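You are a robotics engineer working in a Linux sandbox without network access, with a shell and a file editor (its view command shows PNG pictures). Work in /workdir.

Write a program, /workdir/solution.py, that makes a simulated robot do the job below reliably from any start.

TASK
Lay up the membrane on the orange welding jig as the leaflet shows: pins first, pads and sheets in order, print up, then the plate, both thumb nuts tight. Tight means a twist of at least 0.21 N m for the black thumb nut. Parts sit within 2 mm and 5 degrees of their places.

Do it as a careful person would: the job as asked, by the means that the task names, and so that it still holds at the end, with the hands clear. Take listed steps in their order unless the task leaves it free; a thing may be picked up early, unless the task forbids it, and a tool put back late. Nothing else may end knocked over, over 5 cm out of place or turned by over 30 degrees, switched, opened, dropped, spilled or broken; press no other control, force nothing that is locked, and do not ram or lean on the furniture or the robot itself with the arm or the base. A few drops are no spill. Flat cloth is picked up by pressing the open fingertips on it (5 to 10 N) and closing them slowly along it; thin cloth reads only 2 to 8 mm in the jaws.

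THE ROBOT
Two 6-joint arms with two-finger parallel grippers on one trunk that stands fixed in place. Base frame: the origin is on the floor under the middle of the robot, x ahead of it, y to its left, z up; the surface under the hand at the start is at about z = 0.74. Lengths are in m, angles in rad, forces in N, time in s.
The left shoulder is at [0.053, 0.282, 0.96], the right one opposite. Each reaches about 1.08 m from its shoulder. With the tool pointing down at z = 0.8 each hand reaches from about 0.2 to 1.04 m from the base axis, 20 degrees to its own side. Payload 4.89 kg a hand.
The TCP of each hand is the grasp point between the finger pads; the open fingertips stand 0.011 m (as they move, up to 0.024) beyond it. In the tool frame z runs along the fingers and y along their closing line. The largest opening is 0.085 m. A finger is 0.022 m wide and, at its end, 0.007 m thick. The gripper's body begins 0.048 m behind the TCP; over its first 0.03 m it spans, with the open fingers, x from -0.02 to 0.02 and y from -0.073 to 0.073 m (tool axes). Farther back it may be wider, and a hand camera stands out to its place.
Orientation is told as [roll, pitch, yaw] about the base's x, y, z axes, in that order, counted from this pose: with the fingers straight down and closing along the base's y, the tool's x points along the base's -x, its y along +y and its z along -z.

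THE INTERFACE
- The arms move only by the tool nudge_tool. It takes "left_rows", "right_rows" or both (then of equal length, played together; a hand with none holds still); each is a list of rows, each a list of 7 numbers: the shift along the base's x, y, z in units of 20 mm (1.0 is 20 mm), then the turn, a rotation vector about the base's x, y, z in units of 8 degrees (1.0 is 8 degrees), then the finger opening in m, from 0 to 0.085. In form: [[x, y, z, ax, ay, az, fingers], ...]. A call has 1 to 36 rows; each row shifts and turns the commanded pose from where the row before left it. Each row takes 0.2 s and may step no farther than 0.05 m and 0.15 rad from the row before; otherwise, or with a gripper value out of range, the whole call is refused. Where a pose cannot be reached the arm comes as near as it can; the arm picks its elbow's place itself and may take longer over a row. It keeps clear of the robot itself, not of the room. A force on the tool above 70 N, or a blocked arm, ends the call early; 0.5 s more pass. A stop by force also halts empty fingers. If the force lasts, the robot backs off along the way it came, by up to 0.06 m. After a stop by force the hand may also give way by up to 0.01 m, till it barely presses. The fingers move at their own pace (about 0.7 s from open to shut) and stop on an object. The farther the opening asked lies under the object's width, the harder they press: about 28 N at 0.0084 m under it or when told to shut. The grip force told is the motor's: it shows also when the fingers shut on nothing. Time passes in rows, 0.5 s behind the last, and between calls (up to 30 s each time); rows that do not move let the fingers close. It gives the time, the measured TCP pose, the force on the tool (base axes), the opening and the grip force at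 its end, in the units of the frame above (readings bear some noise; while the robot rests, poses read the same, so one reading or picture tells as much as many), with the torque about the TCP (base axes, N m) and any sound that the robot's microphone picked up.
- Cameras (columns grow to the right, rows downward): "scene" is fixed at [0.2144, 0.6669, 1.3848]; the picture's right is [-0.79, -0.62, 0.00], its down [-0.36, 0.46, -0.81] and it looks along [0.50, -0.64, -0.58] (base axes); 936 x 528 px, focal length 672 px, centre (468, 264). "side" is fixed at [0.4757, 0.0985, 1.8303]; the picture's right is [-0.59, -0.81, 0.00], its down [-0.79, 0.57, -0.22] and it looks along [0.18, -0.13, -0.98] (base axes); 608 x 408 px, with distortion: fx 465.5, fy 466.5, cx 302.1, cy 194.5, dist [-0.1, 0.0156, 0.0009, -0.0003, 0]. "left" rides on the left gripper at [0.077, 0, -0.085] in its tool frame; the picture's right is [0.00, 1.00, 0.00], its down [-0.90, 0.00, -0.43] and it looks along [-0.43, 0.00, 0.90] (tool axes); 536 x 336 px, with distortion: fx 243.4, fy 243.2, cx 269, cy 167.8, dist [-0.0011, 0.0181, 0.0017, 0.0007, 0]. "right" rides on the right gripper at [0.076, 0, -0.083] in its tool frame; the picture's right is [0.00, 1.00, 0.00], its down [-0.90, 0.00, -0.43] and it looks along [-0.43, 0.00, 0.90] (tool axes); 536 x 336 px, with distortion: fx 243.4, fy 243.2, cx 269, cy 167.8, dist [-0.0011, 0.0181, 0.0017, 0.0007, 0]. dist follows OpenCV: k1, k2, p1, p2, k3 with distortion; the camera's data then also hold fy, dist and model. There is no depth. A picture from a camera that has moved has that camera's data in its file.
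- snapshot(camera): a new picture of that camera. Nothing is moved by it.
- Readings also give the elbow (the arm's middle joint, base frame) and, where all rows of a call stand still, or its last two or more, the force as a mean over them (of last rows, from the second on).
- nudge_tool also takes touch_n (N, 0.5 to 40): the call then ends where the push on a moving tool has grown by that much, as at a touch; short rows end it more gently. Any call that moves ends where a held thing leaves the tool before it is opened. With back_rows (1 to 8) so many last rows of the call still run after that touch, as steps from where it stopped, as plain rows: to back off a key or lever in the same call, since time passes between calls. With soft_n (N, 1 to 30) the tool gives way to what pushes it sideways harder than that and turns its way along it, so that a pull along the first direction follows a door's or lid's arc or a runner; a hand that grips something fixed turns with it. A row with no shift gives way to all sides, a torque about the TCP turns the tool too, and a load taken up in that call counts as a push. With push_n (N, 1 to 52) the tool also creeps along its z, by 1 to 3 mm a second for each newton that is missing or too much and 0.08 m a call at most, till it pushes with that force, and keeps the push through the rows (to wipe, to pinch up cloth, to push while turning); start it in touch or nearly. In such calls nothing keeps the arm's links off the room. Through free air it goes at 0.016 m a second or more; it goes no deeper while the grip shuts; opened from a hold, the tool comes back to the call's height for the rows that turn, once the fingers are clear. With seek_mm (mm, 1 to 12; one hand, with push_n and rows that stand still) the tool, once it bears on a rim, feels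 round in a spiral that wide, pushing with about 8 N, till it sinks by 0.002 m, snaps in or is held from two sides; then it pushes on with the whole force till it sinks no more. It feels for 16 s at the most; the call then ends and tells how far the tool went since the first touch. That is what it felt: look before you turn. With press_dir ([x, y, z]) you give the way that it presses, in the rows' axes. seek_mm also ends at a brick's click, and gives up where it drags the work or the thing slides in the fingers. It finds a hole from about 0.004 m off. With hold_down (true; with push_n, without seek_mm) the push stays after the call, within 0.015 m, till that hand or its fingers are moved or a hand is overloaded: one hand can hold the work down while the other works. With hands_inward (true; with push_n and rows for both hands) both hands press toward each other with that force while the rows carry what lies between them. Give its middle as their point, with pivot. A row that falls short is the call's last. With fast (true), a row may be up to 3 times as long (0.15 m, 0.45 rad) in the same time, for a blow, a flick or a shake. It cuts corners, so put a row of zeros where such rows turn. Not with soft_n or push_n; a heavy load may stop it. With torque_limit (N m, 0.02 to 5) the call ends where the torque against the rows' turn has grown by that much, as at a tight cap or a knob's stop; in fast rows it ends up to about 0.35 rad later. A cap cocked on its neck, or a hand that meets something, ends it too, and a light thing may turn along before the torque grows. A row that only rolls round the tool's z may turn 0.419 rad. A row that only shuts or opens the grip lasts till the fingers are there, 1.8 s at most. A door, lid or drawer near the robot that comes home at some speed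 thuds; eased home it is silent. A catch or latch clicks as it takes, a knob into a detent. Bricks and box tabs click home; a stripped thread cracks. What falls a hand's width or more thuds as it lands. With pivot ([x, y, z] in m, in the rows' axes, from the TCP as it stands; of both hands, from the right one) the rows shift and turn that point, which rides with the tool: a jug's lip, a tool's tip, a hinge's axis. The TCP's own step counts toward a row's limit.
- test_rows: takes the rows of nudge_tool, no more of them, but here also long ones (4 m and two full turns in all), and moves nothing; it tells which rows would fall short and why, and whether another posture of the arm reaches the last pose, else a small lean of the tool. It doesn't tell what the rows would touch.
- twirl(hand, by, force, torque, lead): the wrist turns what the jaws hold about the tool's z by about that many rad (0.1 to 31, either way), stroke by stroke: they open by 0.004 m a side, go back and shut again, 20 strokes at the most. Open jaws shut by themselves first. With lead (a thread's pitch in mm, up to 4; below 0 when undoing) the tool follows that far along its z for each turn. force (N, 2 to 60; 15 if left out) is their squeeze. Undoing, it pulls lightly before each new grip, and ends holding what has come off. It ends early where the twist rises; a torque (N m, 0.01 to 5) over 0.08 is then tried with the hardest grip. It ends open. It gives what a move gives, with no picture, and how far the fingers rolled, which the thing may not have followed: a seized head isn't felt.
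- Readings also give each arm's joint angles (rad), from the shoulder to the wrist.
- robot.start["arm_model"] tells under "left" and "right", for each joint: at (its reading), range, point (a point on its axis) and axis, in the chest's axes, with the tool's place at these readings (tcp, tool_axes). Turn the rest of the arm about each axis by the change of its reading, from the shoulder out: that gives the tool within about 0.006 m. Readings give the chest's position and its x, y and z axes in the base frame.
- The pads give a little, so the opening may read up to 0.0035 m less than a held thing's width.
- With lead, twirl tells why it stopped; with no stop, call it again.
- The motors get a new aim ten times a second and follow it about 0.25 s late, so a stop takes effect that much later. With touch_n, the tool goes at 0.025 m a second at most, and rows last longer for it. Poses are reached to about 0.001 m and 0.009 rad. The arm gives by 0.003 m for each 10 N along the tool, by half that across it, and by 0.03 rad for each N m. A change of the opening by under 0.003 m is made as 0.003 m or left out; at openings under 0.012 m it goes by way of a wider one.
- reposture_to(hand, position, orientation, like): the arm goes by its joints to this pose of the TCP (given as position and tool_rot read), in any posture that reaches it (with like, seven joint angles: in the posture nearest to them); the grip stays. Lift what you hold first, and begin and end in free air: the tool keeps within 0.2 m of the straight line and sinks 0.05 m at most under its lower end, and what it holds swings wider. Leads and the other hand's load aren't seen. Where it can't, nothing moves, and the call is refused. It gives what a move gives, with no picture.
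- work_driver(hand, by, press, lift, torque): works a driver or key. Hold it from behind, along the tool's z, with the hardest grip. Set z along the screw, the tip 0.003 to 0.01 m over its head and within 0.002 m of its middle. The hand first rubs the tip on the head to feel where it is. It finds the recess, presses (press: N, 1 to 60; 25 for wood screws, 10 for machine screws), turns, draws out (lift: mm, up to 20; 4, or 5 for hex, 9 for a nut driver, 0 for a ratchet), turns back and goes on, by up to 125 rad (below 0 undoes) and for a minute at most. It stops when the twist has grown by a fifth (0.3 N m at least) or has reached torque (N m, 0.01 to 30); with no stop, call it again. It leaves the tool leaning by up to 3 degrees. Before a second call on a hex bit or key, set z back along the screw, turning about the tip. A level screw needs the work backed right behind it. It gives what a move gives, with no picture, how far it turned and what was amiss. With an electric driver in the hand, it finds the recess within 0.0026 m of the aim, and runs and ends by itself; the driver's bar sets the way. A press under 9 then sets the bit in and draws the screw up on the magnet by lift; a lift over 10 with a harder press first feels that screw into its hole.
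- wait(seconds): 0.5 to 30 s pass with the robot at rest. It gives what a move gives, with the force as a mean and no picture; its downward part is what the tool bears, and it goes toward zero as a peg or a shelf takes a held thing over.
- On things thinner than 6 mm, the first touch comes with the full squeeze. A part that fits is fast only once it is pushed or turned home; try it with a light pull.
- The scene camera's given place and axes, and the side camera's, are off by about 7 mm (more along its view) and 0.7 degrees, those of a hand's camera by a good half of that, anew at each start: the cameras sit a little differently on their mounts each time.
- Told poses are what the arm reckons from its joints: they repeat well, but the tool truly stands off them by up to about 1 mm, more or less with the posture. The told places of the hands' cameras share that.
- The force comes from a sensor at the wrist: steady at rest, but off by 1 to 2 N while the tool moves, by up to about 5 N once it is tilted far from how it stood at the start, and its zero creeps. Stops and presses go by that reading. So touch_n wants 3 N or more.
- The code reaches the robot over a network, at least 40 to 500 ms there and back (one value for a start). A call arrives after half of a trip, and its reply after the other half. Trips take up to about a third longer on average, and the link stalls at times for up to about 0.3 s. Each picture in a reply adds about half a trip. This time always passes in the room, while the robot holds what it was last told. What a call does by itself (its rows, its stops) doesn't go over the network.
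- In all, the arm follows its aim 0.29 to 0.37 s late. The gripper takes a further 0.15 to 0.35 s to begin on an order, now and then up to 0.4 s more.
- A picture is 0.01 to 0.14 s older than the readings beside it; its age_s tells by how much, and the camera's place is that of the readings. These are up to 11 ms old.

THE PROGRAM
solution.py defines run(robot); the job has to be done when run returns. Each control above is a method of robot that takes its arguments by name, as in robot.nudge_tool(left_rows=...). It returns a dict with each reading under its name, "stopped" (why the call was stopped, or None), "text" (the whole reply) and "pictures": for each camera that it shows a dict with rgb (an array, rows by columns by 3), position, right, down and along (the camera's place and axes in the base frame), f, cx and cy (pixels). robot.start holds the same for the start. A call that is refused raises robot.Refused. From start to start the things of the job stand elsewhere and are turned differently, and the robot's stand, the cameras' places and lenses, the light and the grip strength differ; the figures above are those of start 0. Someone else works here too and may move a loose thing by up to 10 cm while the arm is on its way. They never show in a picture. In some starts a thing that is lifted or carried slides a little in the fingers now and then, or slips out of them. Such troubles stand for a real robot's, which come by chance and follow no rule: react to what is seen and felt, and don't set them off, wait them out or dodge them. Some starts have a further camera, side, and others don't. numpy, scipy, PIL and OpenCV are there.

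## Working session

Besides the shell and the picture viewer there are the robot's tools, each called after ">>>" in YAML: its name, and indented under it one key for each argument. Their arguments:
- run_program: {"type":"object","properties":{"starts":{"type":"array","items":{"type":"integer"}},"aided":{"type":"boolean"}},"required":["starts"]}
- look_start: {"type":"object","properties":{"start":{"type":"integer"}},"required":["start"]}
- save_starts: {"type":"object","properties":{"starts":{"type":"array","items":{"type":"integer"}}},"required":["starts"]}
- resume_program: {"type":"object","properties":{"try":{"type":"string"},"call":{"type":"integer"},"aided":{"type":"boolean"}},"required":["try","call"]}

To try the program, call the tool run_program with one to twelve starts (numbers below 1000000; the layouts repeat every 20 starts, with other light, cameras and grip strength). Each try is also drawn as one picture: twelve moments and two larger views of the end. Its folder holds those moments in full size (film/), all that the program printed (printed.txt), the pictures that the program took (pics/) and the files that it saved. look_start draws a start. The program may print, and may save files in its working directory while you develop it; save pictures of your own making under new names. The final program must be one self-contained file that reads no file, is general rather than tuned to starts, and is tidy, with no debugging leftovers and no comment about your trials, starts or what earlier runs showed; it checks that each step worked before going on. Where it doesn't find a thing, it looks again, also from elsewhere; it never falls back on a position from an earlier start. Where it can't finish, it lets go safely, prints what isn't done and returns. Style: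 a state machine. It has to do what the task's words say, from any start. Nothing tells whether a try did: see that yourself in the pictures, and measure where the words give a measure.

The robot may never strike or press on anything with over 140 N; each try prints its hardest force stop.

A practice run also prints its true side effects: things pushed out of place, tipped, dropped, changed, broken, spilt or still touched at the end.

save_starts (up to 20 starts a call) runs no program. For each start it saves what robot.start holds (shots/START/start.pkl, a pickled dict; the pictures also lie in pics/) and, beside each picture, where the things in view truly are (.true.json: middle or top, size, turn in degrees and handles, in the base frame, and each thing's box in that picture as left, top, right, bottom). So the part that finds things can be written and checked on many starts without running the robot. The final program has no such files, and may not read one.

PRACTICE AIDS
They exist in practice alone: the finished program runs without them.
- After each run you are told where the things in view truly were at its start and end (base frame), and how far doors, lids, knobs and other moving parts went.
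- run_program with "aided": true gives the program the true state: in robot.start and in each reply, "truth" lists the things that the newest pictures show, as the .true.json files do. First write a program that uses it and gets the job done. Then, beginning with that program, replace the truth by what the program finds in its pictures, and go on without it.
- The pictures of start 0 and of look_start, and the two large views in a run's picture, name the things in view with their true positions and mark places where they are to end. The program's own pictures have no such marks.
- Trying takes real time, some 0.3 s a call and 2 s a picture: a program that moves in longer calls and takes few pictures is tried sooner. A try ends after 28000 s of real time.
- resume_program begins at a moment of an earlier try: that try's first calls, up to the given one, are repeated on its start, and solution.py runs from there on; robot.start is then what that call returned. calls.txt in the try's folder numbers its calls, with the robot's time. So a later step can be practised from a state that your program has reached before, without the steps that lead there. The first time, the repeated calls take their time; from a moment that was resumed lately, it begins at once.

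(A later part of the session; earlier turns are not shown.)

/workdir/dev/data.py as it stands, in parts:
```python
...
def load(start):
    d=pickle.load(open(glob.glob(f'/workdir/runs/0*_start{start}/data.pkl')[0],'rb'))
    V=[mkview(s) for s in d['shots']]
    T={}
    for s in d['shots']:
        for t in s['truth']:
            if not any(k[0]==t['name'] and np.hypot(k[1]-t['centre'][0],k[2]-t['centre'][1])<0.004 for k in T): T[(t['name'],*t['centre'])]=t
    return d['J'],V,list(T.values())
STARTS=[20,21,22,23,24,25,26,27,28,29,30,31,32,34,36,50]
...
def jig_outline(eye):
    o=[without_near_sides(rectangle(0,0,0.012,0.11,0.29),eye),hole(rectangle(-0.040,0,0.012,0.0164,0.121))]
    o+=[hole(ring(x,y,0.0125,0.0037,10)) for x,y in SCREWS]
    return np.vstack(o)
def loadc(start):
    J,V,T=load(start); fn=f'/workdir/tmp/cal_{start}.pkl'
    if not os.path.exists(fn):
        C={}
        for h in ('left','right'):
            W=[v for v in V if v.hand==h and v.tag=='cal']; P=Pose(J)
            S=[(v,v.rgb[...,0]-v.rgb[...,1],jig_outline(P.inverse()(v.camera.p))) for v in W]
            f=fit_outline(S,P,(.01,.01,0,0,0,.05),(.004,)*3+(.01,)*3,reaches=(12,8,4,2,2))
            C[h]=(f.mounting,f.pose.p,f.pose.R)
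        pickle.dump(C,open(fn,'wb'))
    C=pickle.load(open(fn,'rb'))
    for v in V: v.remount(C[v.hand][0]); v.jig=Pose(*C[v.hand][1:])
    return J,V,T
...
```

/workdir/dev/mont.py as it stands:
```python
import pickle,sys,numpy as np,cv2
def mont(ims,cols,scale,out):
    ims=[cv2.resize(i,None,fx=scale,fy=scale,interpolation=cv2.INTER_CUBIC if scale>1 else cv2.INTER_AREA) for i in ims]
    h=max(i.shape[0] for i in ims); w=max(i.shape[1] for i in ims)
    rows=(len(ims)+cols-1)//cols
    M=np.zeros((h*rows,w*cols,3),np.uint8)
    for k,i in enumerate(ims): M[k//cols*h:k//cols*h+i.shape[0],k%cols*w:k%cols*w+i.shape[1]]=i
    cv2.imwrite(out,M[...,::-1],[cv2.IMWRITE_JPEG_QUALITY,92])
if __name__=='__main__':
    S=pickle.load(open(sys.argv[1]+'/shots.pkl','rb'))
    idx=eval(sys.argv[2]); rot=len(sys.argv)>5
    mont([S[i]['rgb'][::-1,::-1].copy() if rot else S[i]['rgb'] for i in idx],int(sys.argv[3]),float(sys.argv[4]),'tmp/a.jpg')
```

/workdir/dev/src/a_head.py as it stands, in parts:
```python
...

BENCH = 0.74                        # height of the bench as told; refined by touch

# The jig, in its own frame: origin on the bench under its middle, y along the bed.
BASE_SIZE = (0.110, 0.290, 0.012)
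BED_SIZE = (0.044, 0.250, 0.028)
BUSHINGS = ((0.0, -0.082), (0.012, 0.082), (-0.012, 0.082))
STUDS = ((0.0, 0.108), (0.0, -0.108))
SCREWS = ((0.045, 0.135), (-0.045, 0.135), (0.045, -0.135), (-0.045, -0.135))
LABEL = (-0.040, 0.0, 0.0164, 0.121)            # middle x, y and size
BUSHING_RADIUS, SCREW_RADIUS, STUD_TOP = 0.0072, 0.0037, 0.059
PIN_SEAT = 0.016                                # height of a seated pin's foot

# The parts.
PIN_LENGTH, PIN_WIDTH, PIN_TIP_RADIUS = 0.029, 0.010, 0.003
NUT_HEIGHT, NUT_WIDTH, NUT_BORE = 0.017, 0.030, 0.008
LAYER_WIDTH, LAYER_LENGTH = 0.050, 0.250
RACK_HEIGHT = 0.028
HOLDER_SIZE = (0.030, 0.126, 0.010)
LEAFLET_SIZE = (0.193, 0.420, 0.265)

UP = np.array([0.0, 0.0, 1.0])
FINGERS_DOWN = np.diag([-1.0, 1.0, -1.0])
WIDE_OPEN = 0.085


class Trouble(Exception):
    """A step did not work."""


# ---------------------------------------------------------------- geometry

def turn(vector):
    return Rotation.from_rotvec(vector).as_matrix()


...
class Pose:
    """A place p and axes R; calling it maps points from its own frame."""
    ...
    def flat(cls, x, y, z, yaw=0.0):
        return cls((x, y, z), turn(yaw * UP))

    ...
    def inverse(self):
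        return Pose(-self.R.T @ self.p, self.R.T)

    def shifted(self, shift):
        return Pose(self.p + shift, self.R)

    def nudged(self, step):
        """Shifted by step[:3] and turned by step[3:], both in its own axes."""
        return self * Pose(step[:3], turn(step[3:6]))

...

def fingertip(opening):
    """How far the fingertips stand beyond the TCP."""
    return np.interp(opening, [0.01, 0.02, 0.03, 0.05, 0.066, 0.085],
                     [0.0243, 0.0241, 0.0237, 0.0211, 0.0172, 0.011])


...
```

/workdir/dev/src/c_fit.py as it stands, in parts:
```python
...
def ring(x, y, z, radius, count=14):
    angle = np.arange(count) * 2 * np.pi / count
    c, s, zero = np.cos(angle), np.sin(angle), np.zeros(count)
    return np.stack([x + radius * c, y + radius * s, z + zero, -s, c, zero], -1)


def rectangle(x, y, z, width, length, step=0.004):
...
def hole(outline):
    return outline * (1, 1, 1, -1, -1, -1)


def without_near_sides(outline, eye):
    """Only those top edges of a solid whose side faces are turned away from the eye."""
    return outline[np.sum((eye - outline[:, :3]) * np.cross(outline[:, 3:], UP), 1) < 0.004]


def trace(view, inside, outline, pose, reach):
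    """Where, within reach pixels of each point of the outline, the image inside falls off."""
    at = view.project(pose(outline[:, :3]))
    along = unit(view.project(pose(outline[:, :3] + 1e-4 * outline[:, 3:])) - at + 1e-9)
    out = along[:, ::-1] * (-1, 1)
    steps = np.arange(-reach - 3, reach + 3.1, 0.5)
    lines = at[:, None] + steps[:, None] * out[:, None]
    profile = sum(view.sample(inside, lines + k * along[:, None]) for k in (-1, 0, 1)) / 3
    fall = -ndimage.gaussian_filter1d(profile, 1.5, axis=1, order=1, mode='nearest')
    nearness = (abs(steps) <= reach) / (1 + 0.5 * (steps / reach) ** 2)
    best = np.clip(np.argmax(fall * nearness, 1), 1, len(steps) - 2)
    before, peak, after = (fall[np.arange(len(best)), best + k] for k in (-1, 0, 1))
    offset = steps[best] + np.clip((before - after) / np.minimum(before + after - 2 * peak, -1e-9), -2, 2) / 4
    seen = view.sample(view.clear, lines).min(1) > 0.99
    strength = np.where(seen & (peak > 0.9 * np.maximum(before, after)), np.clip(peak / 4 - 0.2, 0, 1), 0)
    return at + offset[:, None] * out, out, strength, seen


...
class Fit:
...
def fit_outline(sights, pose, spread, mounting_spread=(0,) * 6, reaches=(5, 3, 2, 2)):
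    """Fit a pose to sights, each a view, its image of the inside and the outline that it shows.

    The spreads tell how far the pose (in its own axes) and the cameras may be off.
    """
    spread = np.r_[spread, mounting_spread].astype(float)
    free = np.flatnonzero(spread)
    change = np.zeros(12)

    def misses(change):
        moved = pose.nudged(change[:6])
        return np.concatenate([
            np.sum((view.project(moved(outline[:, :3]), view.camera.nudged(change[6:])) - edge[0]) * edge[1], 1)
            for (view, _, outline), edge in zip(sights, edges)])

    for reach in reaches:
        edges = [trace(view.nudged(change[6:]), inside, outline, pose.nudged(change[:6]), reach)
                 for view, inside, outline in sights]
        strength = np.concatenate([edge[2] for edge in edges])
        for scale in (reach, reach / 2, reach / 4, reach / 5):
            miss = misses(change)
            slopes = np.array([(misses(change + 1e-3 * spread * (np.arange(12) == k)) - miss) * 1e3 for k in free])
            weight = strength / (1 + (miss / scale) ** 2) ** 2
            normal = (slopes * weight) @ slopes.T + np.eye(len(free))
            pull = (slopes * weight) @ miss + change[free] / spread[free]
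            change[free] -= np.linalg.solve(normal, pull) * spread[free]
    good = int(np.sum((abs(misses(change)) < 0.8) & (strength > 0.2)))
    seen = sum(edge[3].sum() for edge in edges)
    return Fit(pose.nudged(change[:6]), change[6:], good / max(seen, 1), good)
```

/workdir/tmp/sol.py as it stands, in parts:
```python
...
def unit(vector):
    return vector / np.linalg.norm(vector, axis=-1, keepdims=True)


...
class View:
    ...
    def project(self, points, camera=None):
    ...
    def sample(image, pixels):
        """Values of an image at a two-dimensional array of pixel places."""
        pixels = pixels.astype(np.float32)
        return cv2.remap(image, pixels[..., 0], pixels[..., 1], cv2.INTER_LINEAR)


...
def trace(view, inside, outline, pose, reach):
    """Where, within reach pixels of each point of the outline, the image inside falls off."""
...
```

View /workdir/tmp/a.jpg

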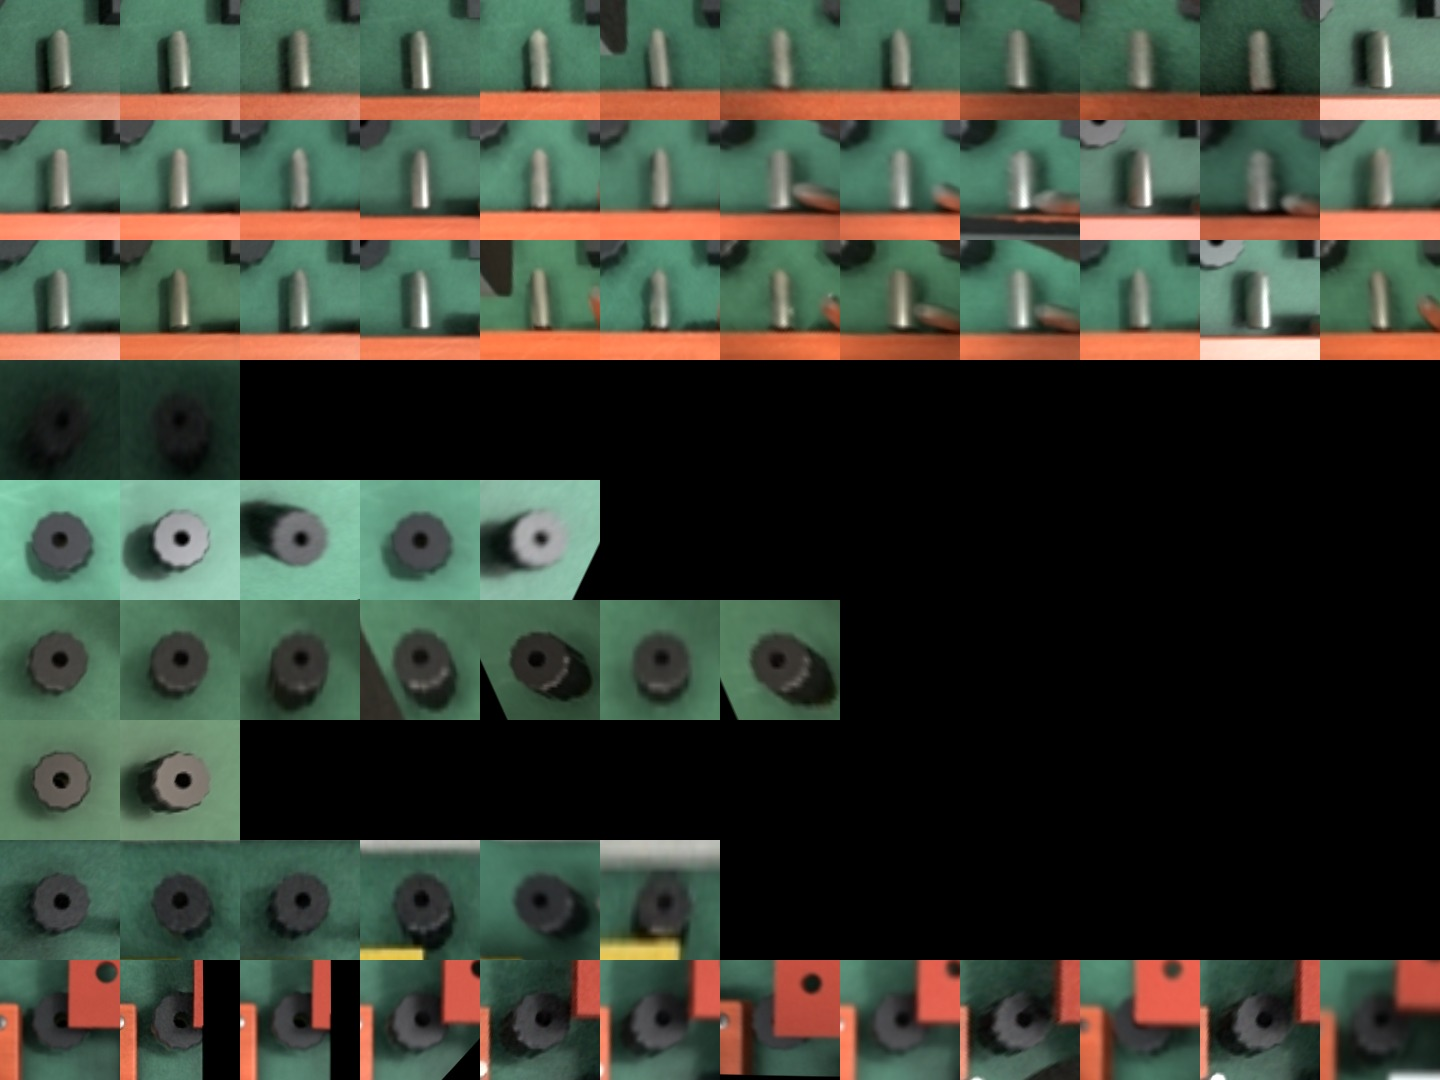

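```bash
cd /workdir; python3 - <<'E'
p='/workdir/dev/src/a_head.py'
s=open(p).read()
a=s.index("BENCH = 0.74"); b=s.index("UP = np.array")
s=s[:a]+'''BENCH = 0.74                        # height of the bench as told; refined by touch

# The jig, in its own frame: origin on the bench under its middle, y along the bed.
BASE_SIZE = (0.110, 0.290, 0.012)
BED_SIZE = (0.044, 0.250, 0.028)
BUSHINGS = ((0.0, -0.082), (0.012, 0.082), (-0.012, 0.082))
STUDS = ((0.0, 0.108), (0.0, -0.108))
STUD_SIZE = (0.008, 0.008, 0.059)
SCREWS = ((0.045, 0.135), (-0.045, 0.135), (0.045, -0.135), (-0.045, -0.135))
SCREW_RADIUS = 0.0037
LABEL = (-0.040, 0.0164, 0.121)     # its middle's x, its width and its length
PIN_SEAT = 0.016                    # height of a seated pin's foot

# The parts. Each has its origin in the middle of its underside and lies as it will on the jig.
SIZES = {'pin': (0.010, 0.010, 0.029), 'nut': (0.030, 0.030, 0.017),
         'pad': (0.050, 0.250, 0.003), 'plate': (0.050, 0.250, 0.008),
         'green': (0.050, 0.250, 0.001), 'yellow': (0.050, 0.250, 0.001),
         'white': (0.050, 0.250, 0.001), 'blue': (0.050, 0.250, 0.001)}
LEAFLET = ('pin', 'pin', 'pin', 'pad', 'green', 'yellow', 'white', 'blue', 'pad', 'plate', 'nut', 'nut')
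PIN_TIP_RADIUS, PIN_TAPER, BORE_RADIUS = 0.003, 0.010, 0.004
PIN_HOLE_RADIUS, STUD_HOLE_RADIUS = 0.0056, 0.0052

# What else stands on the bench.
RACK_HEIGHT, RACK_BARS, BAR_SIZE = 0.028, (-0.075, 0.0, 0.075), (0.095, 0.014, 0.028)
HOLDER_SIZE = (0.030, 0.126, 0.010)
BOARD_SIZE, BOARD_SLOPE = (0.330, 0.420, 0.004), 0.95       # the leaflet's sloping board

# Colours as log(red / green) and log(blue / green).
HUES = {'mat': (-0.42, -0.18), 'grey': (0.0, -0.02), 'jig': (0.60, -0.33), 'pad': (0.80, -0.20),
        'green': (-0.83, -0.30), 'yellow': (0.15, -0.94), 'blue': (-0.65, 0.55)}

'''+s[b:]
s=s.replace('''def fingertip(opening):''','''@dataclass(eq=False)
class Box:
    """A box that stands on the origin of its pose: a part, or something to keep clear of."""
    kind: str
    pose: Pose
    size: tuple = None
    placed: bool = False

    def __post_init__(self):
        self.size = np.array(SIZES[self.kind] if self.size is None else self.size, float)

    @property
    def middle(self):
        return self.pose(self.size * UP / 2)

    @property
    def lying(self):
        return self.pose.tilt > np.pi / 4

    def corners(self, margin=0.0):
        x, y, z = self.size / (2, 2, 1) + margin
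        return self.pose(corners((-x, x), (-y, y), (0.0, z)))

    def covers(self, points, margin=0.0):
        """Whether points lie over it."""
        outline = self.pose.inverse()(np.asarray(points) * (1, 1, 0) + self.middle * UP)
        return np.all(abs(outline - self.size * UP / 2) < self.size / 2 + margin, -1)


def fingertip(opening):''')
open(p,'w').write(s)
p='/workdir/dev/src/c_fit.py'
s=open(p).read()
a=s.index("def without_near_sides"); b=s.index("def trace")
s=s[:a]+'''def sharp_edges(outline, eye, depth):
    """Those top edges of a solid that show no side face, of this depth, to the eye."""
    sight = eye - outline[:, :3]
    return outline[depth * np.sum(sight * np.cross(outline[:, 3:], UP), 1) < 0.0004 * sight[:, 2]]


'''+s[b:]
open(p,'w').write(s)
p='/workdir/dev/data.py'
s=open(p).read()
s=s.replace("without_near_sides(rectangle(0,0,0.012,0.11,0.29),eye)","sharp_edges(rectangle(0,0,0.012,0.11,0.29),eye,0.012)")
open(p,'w').write(s)
E
cat > dev/src/d_find.py <<'E'


# ---------------------------------------------------------------- finding things

def colour_evidence(rgb, name):
    """From -1 to 1: whether the hue is nearer to this one than to any other."""
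    log = np.log(rgb + 4)
    red, blue = log[..., 0] - log[..., 1], log[..., 2] - log[..., 1]
    kin = ('jig', 'pad') if name in ('jig', 'pad') else (name,)
    distance = {key: np.hypot(red - hue[0], blue - hue[1]) for key, hue in HUES.items()}
    own = np.min([distance.pop(key) for key in kin], 0)
    return np.clip((np.min(list(distance.values()), 0) - own) / 0.2, -1, 1)


def light_evidence(rgb):
    return np.minimum(colour_evidence(rgb, 'grey'), np.clip((rgb[..., 0] - 80) / 20, -1, 1))


def dark_evidence(rgb):
    return np.minimum(colour_evidence(rgb, 'grey'), np.clip((130 - rgb[..., 0]) / 30, -1, 1))


def within(x, y, width, length):
    return (abs(x) < width / 2) & (abs(y) < length / 2)


def framed(x, y, width, length, margin):
    """A pattern that asks for evidence inside a rectangle and for none around it."""
    return 2.0 * within(x, y, width, length) - within(x, y, width + 2 * margin, length + 2 * margin)


class Chart:
    """A level grid over an area (middle and half sides) on which views are merged and searched."""

    def __init__(self, area, z, cell):
        self.cell = cell
        axes = [middle + np.arange(-half, half, cell) for middle, half in zip(*area)]
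        self.points = np.stack(np.meshgrid(*axes, [z], indexing='ij'), -1)[:, :, 0]

    def merge(self, views, measure):
        """The mean of measure(rgb) over the views, near ones first, and how many see each cell."""
        total, weights, count = np.zeros((3, *self.points.shape[:2]), np.float32)
        for view in views:
            sight = self.points - view.camera.p
            near = np.hypot(sight[..., 0], sight[..., 1]) < -1.6 * sight[..., 2]
            if near.any():
                part = ndimage.find_objects(near.astype(int))[0]
                pixels = view.project(self.points[part])
                seen = near[part] & (view.sample(view.clear, pixels) > 0.99)
                weight = seen / np.sum(sight[part] ** 2, -1) ** 2
                rgb = np.where(seen[..., None], view.sample(view.rgb, pixels), np.float32(255))
                total[part] += weight * measure(rgb)
                weights[part] += weight
                count[part] += seen
        return total / np.maximum(weights, 1e-6), count

    def search(self, evidence, pattern, size, yaws, least, allowed=True):
        """Poses at which the evidence matches pattern(x, y), the best first, each with its score."""
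        steps = np.arange(-int(size / self.cell), int(size / self.cell) + 1) * self.cell
        x, y = np.meshgrid(steps, steps, indexing='ij')
        best, angle = np.zeros((2, *evidence.shape), np.float32)
        for yaw in yaws:
            c, s = np.cos(yaw), np.sin(yaw)
            kernel = pattern(c * x + s * y, c * y - s * x).astype(np.float32)
            for side in (kernel > 0, kernel < 0):
                kernel[side] /= 2 * abs(kernel[side].sum())
            score = cv2.filter2D(evidence, -1, kernel, borderType=cv2.BORDER_CONSTANT) * allowed
            angle[score > best] = yaw
            best = np.maximum(best, score)
        while best.max() > least:
            cell = np.unravel_index(np.argmax(best), best.shape)
            yield Pose.flat(*self.points[cell], angle[cell]), best[cell]
            best[np.linalg.norm(self.points - self.points[cell], axis=-1) < min(size, 0.04)] = 0

    def outside(self, boxes, margin=0.0):
        covered = np.zeros(self.points.shape[:2], np.uint8)
        for box in boxes:
            cells = (box.corners(margin) - self.points[0, 0])[:, 1::-1] / self.cell
            cv2.fillConvexPoly(covered, cv2.convexHull(np.round(cells).astype(np.int32)), 1)
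        return covered == 0


ALL_ROUND = np.radians(np.arange(-180, 180, 4))


def find_jig(views, area, bench):
    def pattern(x, y):
        return framed(x, y, *BASE_SIZE[:2], 0.016) - 4.0 * within(x - LABEL[0], y, *LABEL[1:])

    chart = Chart(area, bench + BASE_SIZE[2], 0.003)
    evidence, _ = chart.merge(views, lambda rgb: colour_evidence(rgb, 'jig'))
    for pose, _ in chart.search(evidence, pattern, 0.18, ALL_ROUND, 0.5):
        return pose.shifted(-BASE_SIZE[2] * UP)
    return None


def fit_jig(views, pose):
    """The jig's pose together with the mounting of the camera that took the views."""
    top = BASE_SIZE[2]
    marks = [hole(rectangle(LABEL[0], 0, top, *LABEL[1:]))]
    marks += [hole(ring(x, y, top + 0.0005, SCREW_RADIUS, 10)) for x, y in SCREWS]
    edges = rectangle(0, 0, top, *BASE_SIZE[:2])
    sights = [(view, view.rgb[..., 0] - view.rgb[..., 1],
               np.vstack([sharp_edges(edges, pose.inverse()(view.camera.p), top), *marks])) for view in views]
    return fit_outline(sights, pose, (0.01, 0.01, 0, 0, 0, 0.05), (0.004,) * 3 + (0.01,) * 3,
                       reaches=(20, 14, 8, 4, 2, 2))


def find_holder(views, area, bench):
    chart = Chart(area, bench + HOLDER_SIZE[2], 0.0015)
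    evidence, _ = chart.merge(views, dark_evidence)
    yaws = np.radians(np.arange(-90, 90, 2))
    for pose, _ in chart.search(evidence, lambda x, y: framed(x, y, *HOLDER_SIZE[:2], 0.008), 0.08, yaws, 0.5):
        return [Box('holder', pose.shifted(-HOLDER_SIZE[2] * UP), HOLDER_SIZE)]
    return []


def find_leaflet(views, area, bench):
    """The leaflet's board and its stand, found by the board's foot."""
    width = BOARD_SIZE[1]

    def pattern(x, y):
        ends = within(x - 0.004, abs(y) - width / 2 - 0.015, 0.016, 0.030)
        return 1.0 * within(x - 0.006, y, 0.012, width) - within(x + 0.005, y, 0.010, width) - 4.0 * ends

    chart = Chart(area, bench + 0.002, 0.002)
    evidence, _ = chart.merge(views, light_evidence)
    for foot, _ in chart.search(evidence, pattern, 0.25, np.radians(np.arange(-30, 30, 0.75)), 0.55):
        slope = foot * Pose(R=turn((0, -BOARD_SLOPE, 0)))
        return [Box('leaflet', slope * Pose((BOARD_SIZE[0] / 2, 0, -BOARD_SIZE[2])), BOARD_SIZE),
                Box('leaflet', foot * Pose((0.145, 0, 0)), (0.10, width, 0.13))]
    return []


def layer_outline(kind):
    width, length, top = SIZES[kind]
    holes = [ring(x, y, top, PIN_HOLE_RADIUS) for x, y in BUSHINGS]
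    holes += [ring(x, y, top, STUD_HOLE_RADIUS) for x, y in STUDS]
    return np.vstack([rectangle(0, 0, top, width, length), hole(np.vstack(holes))])


def fit_layer(views, kind, pose, spread, reaches=(5, 3, 2, 2)):
    """Fit a sheet, a pad or the plate by where its own colour ends."""
    width, length, top = SIZES[kind]
    plain = pose([[(x, y, top) for x in (-0.018, -0.012, 0.012, 0.018) for y in np.arange(-0.12, 0.121, 0.005)
                   if kind in ('pad', 'plate') or abs(y) > 0.09]])
    sights, colours = [], []
    for view in views:
        pixels = view.project(plain)
        colours.append(view.sample(view.rgb, pixels)[view.sample(view.clear, pixels) > 0.99])
    for view, own in zip(views, colours):
        if len(own) > 8:
            inside = -np.linalg.norm(view.rgb - np.median(own, 0), axis=-1)
            sights.append((view, inside, sharp_edges(layer_outline(kind), pose.inverse()(view.camera.p), top)))
    return fit_outline(sights, pose, spread, reaches=reaches) if sights else Fit(pose, None, 0.0, 0)


def find_layers(views, area, bench, kind, known):
    """Layers of one kind, other than the known things."""
    width, length, thickness = SIZES[kind]

    def pattern(x, y):
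        holes = sum(np.hypot(x - a, y - b) < 0.005 for a, b in BUSHINGS + STUDS)
        printed = within(x, y, width - 0.008, 0.145) & (kind not in ('pad', 'plate'))
        return framed(x, y, width, length, 0.008) - 4.0 * holes - printed

    rest = bench + (0.0 if kind == 'plate' else RACK_HEIGHT)
    chart = Chart(area, rest + thickness, 0.002)
    evidence, _ = chart.merge(views, light_evidence if kind in ('white', 'plate')
                              else lambda rgb: colour_evidence(rgb, kind))
    found = []
    for pose, _ in chart.search(evidence, pattern, 0.14, ALL_ROUND[::1], 0.45, chart.outside(known, -0.005)):
        spread = (0.004, 0.004, 0.004, 0.01, 0.002, 0.04)
        fits = [fit_layer(views, kind, pose.nudged((0, 0, -thickness, 0, 0, end)), spread, (8, 5, 3, 2, 2))
                for end in (0, np.pi)]
        fit = max(fits, key=lambda fit: fit.count)
        new = all(not other.covers(fit.pose.p) for other in found)
        if new and fit.share > 0.5 and fit.count > 40 and abs(fit.pose.p[2] - rest) < 0.006:
            found.append(Box(kind, fit.pose))
    return found
E
cat > tmp/v8.py <<'E'
from data import *
import time
for s in STARTS if len(sys.argv)<2 else eval(sys.argv[1]):
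    J,V,T=load(s); t0=time.time()
    P=find_jig(V[:2],((0.65,0),(0.4,0.5)),0.74)
    f=fit_jig(V[2:7],P)
    print(s,'jig',((P.p-J)*1000).round(),round(np.degrees(P.yaw)),((f.pose.p-J)*1000).round(1),round(f.share,2),round(time.time()-t0,1),end=' ')
    J,V,T=loadc(s); V=V[2:]
    area=(J[:2]+(0.08,0),(0.36,0.47))
    h=find_holder(V,(J[:2],(0.25,0.25)),0.74); print('holder',[(((b.pose.p-J)*1000).round(),round(np.degrees(b.pose.yaw))) for b in h],end=' ')
    l=find_leaflet(V,(J[:2]+(0.25,0),(0.2,0.5)),0.74); t=[t for t in T if t['name']=='leaflet'][0]
    print('leaf',[(((b.middle-t['centre'])*1000).round(),round(np.degrees(b.pose.yaw)-t['yaw']-90,1)) for b in l[:1]],round(time.time()-t0,1))
    known=h+l+[Box('jig',Pose(J),BASE_SIZE)]
    for k in ('pad','green','yellow','white','blue','plate'):
        F=find_layers(V,area,0.74,k,known)
        for b in F:
            t=min((t for t in T if k in t['name']),key=lambda t:np.linalg.norm(b.middle-t['centre']))
            print('  ',k,((b.middle-t['centre'])*1000).round(1),round(np.degrees(b.pose.yaw)-t['yaw']-90,1),end='')
        if len(F)!=(2 if k=='pad' else 1): print('  !!!',k,len(F),end='')
        known+=F
    print('  ',round(time.time()-t0,1))
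E
tmp/py tmp/v8.py "[20,25,26,30]"
```

```text
20 jig [-2. -1.  0.] 0 [-0.8 -0.3  0. ] 0.98 0.5 holder [(array([109.,   1.,   0.]), 2)] leaf [(array([ 2., -1.,  2.]), np.float64(1.0))] 2.1
   pad [-0.1  0.3  1.9] 0.3   pad [-0.5 -0.2  1.6] -0.3   green [-0.3  0.4  1.6] 0.5   yellow [-0.5 -0.9  1.5] -0.2   white [-0.2  0.3  2.2] 0.3   blue [-0.8 -0.7  2. ] -0.1   plate [-1.  -0.2  1.1] 0.4   14.0
25 jig [1. 3. 0.] 0 [-0.2  1.2  0. ] 0.99 0.5 holder [(array([109.,   1.,   0.]), 2)] leaf [(array([ 1., -1.,  2.]), np.float64(-0.0))] 2.2
   pad [-0.7  0.5  1.4] 0.1   pad [-0.6  1.4  1.6] -0.1  !!! green 0   yellow [-0.7  1.2  1.9] -0.2   white [-0.6  0.7  1.6] 0.1   blue [-1.2  0.6  2.3] -0.2   plate [0.2 0.3 0.4] 0.1   14.0
26 jig [-1.  1.  0.] 0 [0.4 0.2 0. ] 0.97 0.5 holder [(array([110.,   1.,   0.]), -2)] leaf [(array([ 4., -2.,  2.]), np.float64(0.0))] 2.0
   pad [0.2 0.4 1.8] 0.3   pad [-0.   0.1  1.9] -0.2   green [0.  0.3 1.5] 0.3   yellow [-0.3 -0.1  1.8] -0.3   white [0.4 0.5 1.6] 0.2   blue [ 0.1 -0.1  1.9] -0.2   plate [0.2 0.3 0.9] 0.5   13.1
30 jig [-1.  1.  0.] 0 [0.5 0.2 0. ] 0.99 0.5 holder [(array([110.,   1.,   0.]), -2)] leaf [(array([ 4., -0.,  2.]), np.float64(-0.5))] 2.1
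   pad [-0.4  0.7  2. ] 0.1   pad [0.6 0.3 1.8] -0.2   green [-1.   0.6  2.8] 0.1   yellow [0.5 0.2 1.9] -0.2   white [0.  0.6 1.5] 0.2   blue [0.3 0.  2. ] -0.3   plate [-0.1  0.3  1.1] -0.7   13.8
```

```bash
cd /workdir; cat > tmp/v9.py <<'E'
from data import *
res={}
for s in STARTS[:8]:
    J,V,T=loadc(s); V=V[2:]
    for t in T:
        k=[k for k in SIZES if k in t['name'] and k not in('pin','nut')]
        if not k or 'pin' in t['name']: continue
        k=k[0]
        for h in ('left','right'):
            W=[v for v in V if v.hand==h]
            P=Pose.flat(*t['centre'][:2],0.74 if k=='plate' else 0.768,np.radians(t['yaw']+90))
            f=fit_layer(W,k,P,(.003,.003,0,0,0,.02))
            if f.count<300: continue
            o=layer_outline(k); nr=len(o)-70
            for v in W:
                px=v.project(f.pose([[(x,y,SIZES[k][2]) for x in (-.018,.018) for y in (-.12,-.1,.1,.12)]])); c=v.sample(v.rgb,px)[v.sample(v.clear,px)>.99]
                if len(c)<4: continue
                ins=-np.linalg.norm(v.rgb-np.median(c,0),axis=-1)
                q,n,st,seen=trace(v,ins,o,f.pose,3)
                p0=v.project(f.pose(o[:,:3])); d=np.sum((q-p0)*n,1)
                outw=np.cross(o[:,3:],UP); gain=np.sum((v.project(f.pose(o[:,:3]+0.001*outw))-p0)*n,1)
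                sight=f.pose.inverse()(v.camera.p)-o[:,:3]; face=np.sum(sight*outw,1)/sight[:,2]
                for i in np.flatnonzero(st>0.5):
                    key=('side' if abs(outw[i,0])>.9 else 'end') if i<nr else ('pinh' if i<nr+42 else 'studh')
                    res.setdefault((k,key,'near' if face[i]>0.3 else 'far' if face[i]<-0.3 else 'top'),[]).append(d[i]/gain[i])
for k in sorted(res):
    a=np.array(res[k]); print(k,len(a),np.median(a).round(2),(1.48*np.median(abs(a-np.median(a)))).round(2),end=' | ' if k[2]!='top' else '\n')
E
tmp/py tmp/v9.py
```

```text
('blue', 'end', 'far') 258 1.04 0.4 | ('blue', 'end', 'near') 234 -0.38 0.73 | ('blue', 'end', 'top') 169 0.23 0.2
('blue', 'pinh', 'far') 303 0.23 0.5 | ('blue', 'pinh', 'near') 335 0.53 0.56 | ('blue', 'pinh', 'top') 351 0.44 0.59
('blue', 'side', 'far') 1702 0.4 0.62 | ('blue', 'side', 'near') 798 0.96 0.65 | ('blue', 'side', 'top') 1006 0.61 0.54
('blue', 'studh', 'far') 257 0.93 0.52 | ('blue', 'studh', 'near') 249 0.34 0.7 | ('blue', 'studh', 'top') 329 0.45 0.58
('green', 'end', 'far') 449 0.83 0.54 | ('green', 'end', 'near') 156 -0.02 0.22 | ('green', 'end', 'top') 116 0.02 0.24
('green', 'pinh', 'far') 489 0.57 0.57 | ('green', 'pinh', 'near') 531 0.51 0.5 | ('green', 'pinh', 'top') 392 0.51 0.4
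('green', 'side', 'far') 1697 0.34 0.52 | ('green', 'side', 'near') 1396 0.83 0.73 | ('green', 'side', 'top') 1232 0.3 0.49
('green', 'studh', 'far') 321 0.94 0.5 | ('green', 'studh', 'near') 307 0.31 0.62 | ('green', 'studh', 'top') 196 0.68 0.41
('pad', 'end', 'far') 1196 0.62 0.75 | ('pad', 'end', 'near') 792 0.48 0.64 | ('pad', 'end', 'top') 195 0.76 0.37
('pad', 'pinh', 'far') 1171 0.57 0.57 | ('pad', 'pinh', 'near') 1242 0.4 0.81 | ('pad', 'pinh', 'top') 1088 0.59 0.7
('pad', 'side', 'far') 3461 0.45 0.5 | ('pad', 'side', 'near') 3456 1.15 0.84 | ('pad', 'side', 'top') 2904 0.25 0.61
('pad', 'studh', 'far') 847 0.69 0.48 | ('pad', 'studh', 'near') 918 0.54 0.76 | ('pad', 'studh', 'top') 728 0.59 0.65
('plate', 'end', 'far') 659 0.5 0.46 | ('plate', 'end', 'near') 389 -0.01 0.5 | ('plate', 'end', 'top') 902 0.26 0.41
('plate', 'pinh', 'far') 1434 0.42 0.44 | ('plate', 'pinh', 'near') 1465 0.98 0.83 | ('plate', 'pinh', 'top') 774 0.54 0.61
('plate', 'side', 'far') 5295 -0.07 0.53 | ('plate', 'side', 'near') 5039 1.11 0.71 | ('plate', 'side', 'top') 282 0.98 0.36
('plate', 'studh', 'far') 901 0.4 0.47 | ('plate', 'studh', 'near') 933 0.97 0.89 | ('plate', 'studh', 'top') 503 0.52 0.65
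('white', 'end', 'far') 297 0.94 0.32 | ('white', 'end', 'near') 182 -0.02 0.34 | ('white', 'end', 'top') 234 0.04 0.15
('white', 'pinh', 'far') 247 1.09 0.53 | ('white', 'pinh', 'near') 301 0.63 0.65 | ('white', 'pinh', 'top') 339 0.7 0.68
('white', 'side', 'far') 1537 0.24 0.47 | ('white', 'side', 'near') 639 0.65 0.39 | ('white', 'side', 'top') 1044 0.66 0.37
('white', 'studh', 'far') 237 0.93 0.46 | ('white', 'studh', 'near') 236 0.42 0.52 | ('white', 'studh', 'top') 339 0.46 0.51
('yellow', 'end', 'far') 477 0.87 0.44 | ('yellow', 'end', 'near') 117 0.03 0.38 | ('yellow', 'end', 'top') 142 0.59 0.44
('yellow', 'pinh', 'far') 463 0.78 0.61 | ('yellow', 'pinh', 'near') 477 0.7 0.54 | ('yellow', 'pinh', 'top') 329 0.61 0.52
('yellow', 'side', 'far') 1786 0.46 0.43 | ('yellow', 'side', 'near') 1330 0.73 0.78 | ('yellow', 'side', 'top') 1257 0.26 0.63
('yellow', 'studh', 'far') 318 0.97 0.42 | ('yellow', 'studh', 'near') 301 0.7 0.66 | ('yellow', 'studh', 'top') 203 0.75 0.6
```

```bash
cd /workdir; python3 - <<'E'
p='/workdir/dev/src/c_fit.py'
s=open(p).read()
a=s.index("def trace"); b=s.index("@dataclass")
s=s[:a]+'''def trace(view, away, outline, pose, reach):
    """Look for an edge within reach pixels of each point of an outline.

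    The image away grows across the edge; with three channels, it is about zero inside.
    """
    at = view.project(pose(outline[:, :3]))
    along = unit(view.project(pose(outline[:, :3] + 1e-4 * outline[:, 3:])) - at + 1e-9)
    out = along[:, ::-1] * (-1, 1)
    steps = np.arange(-reach - 2, reach + 2.1, 0.5)
    lines = at[:, None] + steps[:, None] * out[:, None]
    profile = sum(view.sample(away, lines + k * along[:, None]) for k in (-1, 0, 1)) / 3
    rise = ndimage.gaussian_filter1d(profile, 1.5, axis=1, order=1, mode='nearest')
    if away.ndim == 3:
        beyond = np.minimum(np.arange(len(steps)) + 4, len(steps) - 1)
        rise = np.sum(rise * unit(profile[:, beyond] + 1e-3), -1)
    nearness = (abs(steps) <= reach) / (1 + 0.5 * (steps / reach) ** 2)
    best = np.clip(np.argmax(rise * nearness, 1), 1, len(steps) - 2)
    before, peak, after = (rise[np.arange(len(best)), best + k] for k in (-1, 0, 1))
    offset = steps[best] + np.clip((before - after) / np.minimum(before + after - 2 * peak, -1e-9), -2, 2) / 4
    seen = view.sample(view.clear, lines).min(1) > 0.99
    strength = np.where(seen & (peak > 0.9 * np.maximum(before, after)), np.clip(peak / 4 - 0.2, 0, 1), 0)
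    return at + offset[:, None] * out, out, strength, seen


'''+s[b:]
s=s.replace("its image of the inside and","an image as trace takes it and").replace("inside, outline, pose.nudged","away, outline, pose.nudged").replace("for view, inside, outline in","for view, away, outline in")
open(p,'w').write(s)
p='/workdir/dev/src/d_find.py'
s=open(p).read()
s=s.replace("view.rgb[..., 0] - view.rgb[..., 1],\n","view.rgb[..., 1] - view.rgb[..., 0],\n")
s=s.replace('''            inside = -np.linalg.norm(view.rgb - np.median(own, 0), axis=-1)
            sights.append((view, inside, sharp_edges(layer_outline(kind), pose.inverse()(view.camera.p), top)))''','''            outline = sharp_edges(layer_outline(kind), pose.inverse()(view.camera.p), top)
            sights.append((view, view.rgb - np.median(own, 0), outline))''')
open(p,'w').write(s)
p='/workdir/dev/data.py'
s=open(p).read()
s=s.replace("v.rgb[...,0]-v.rgb[...,1]","v.rgb[...,1]-v.rgb[...,0]")
open(p,'w').write(s)
E
sed -i 's/ins=-np.linalg.norm(v.rgb-np.median(c,0),axis=-1)/ins=v.rgb-np.median(c,0)/' tmp/v9.py; tmp/py tmp/v9.py
```

```text
('blue', 'end', 'far') 263 0.74 0.41 | ('blue', 'end', 'near') 221 -0.38 0.79 | ('blue', 'end', 'top') 169 0.1 0.15
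('blue', 'pinh', 'far') 303 0.37 0.82 | ('blue', 'pinh', 'near') 335 0.19 0.6 | ('blue', 'pinh', 'top') 352 0.29 0.48
('blue', 'side', 'far') 1697 0.2 0.65 | ('blue', 'side', 'near') 801 0.01 0.69 | ('blue', 'side', 'top') 1003 0.29 0.42
('blue', 'studh', 'far') 252 0.95 0.47 | ('blue', 'studh', 'near') 245 0.14 0.61 | ('blue', 'studh', 'top') 332 0.41 0.43
('green', 'end', 'far') 494 0.49 0.44 | ('green', 'end', 'near') 143 0.06 0.2 | ('green', 'end', 'top') 129 0.08 0.28
('green', 'pinh', 'far') 495 0.82 0.96 | ('green', 'pinh', 'near') 533 0.28 0.49 | ('green', 'pinh', 'top') 382 0.45 0.53
('green', 'side', 'far') 1722 0.19 0.44 | ('green', 'side', 'near') 1402 0.24 0.65 | ('green', 'side', 'top') 1241 0.08 0.27
('green', 'studh', 'far') 331 0.84 0.39 | ('green', 'studh', 'near') 320 0.14 0.53 | ('green', 'studh', 'top') 202 0.56 0.29
('pad', 'end', 'far') 1219 0.57 0.66 | ('pad', 'end', 'near') 792 0.32 0.64 | ('pad', 'end', 'top') 195 0.61 0.28
('pad', 'pinh', 'far') 1175 0.64 0.77 | ('pad', 'pinh', 'near') 1255 1.15 1.52 | ('pad', 'pinh', 'top') 1093 0.68 0.73
('pad', 'side', 'far') 3521 0.44 0.49 | ('pad', 'side', 'near') 3478 1.06 0.87 | ('pad', 'side', 'top') 2928 0.19 0.51
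('pad', 'studh', 'far') 850 0.71 0.43 | ('pad', 'studh', 'near') 920 0.35 0.8 | ('pad', 'studh', 'top') 730 0.54 0.58
('plate', 'end', 'far') 681 0.28 0.41 | ('plate', 'end', 'near') 389 -0.08 0.42 | ('plate', 'end', 'top') 902 0.14 0.29
('plate', 'pinh', 'far') 1439 0.38 0.41 | ('plate', 'pinh', 'near') 1482 0.81 0.76 | ('plate', 'pinh', 'top') 780 0.46 0.56
('plate', 'side', 'far') 5348 -0.12 0.49 | ('plate', 'side', 'near') 5069 0.83 0.59 | ('plate', 'side', 'top') 287 0.74 0.35
('plate', 'studh', 'far') 908 0.4 0.44 | ('plate', 'studh', 'near') 937 0.77 0.82 | ('plate', 'studh', 'top') 505 0.45 0.65
('white', 'end', 'far') 298 0.82 0.3 | ('white', 'end', 'near') 182 0.03 0.32 | ('white', 'end', 'top') 234 0.08 0.15
('white', 'pinh', 'far') 258 1.03 0.58 | ('white', 'pinh', 'near') 305 0.53 0.66 | ('white', 'pinh', 'top') 352 0.63 0.59
('white', 'side', 'far') 1544 0.32 0.47 | ('white', 'side', 'near') 644 0.5 0.45 | ('white', 'side', 'top') 1059 0.53 0.28
('white', 'studh', 'far') 238 0.91 0.4 | ('white', 'studh', 'near') 241 0.39 0.48 | ('white', 'studh', 'top') 340 0.45 0.45
('yellow', 'end', 'far') 483 0.77 0.42 | ('yellow', 'end', 'near') 117 -0.03 0.43 | ('yellow', 'end', 'top') 142 0.57 0.46
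('yellow', 'pinh', 'far') 443 0.86 0.83 | ('yellow', 'pinh', 'near') 481 0.57 0.49 | ('yellow', 'pinh', 'top') 328 0.54 0.5
('yellow', 'side', 'far') 1822 0.42 0.38 | ('yellow', 'side', 'near') 1332 0.65 0.79 | ('yellow', 'side', 'top') 1258 0.19 0.58
('yellow', 'studh', 'far') 323 0.94 0.41 | ('yellow', 'studh', 'near') 308 0.63 0.6 | ('yellow', 'studh', 'top') 208 0.71 0.54
```

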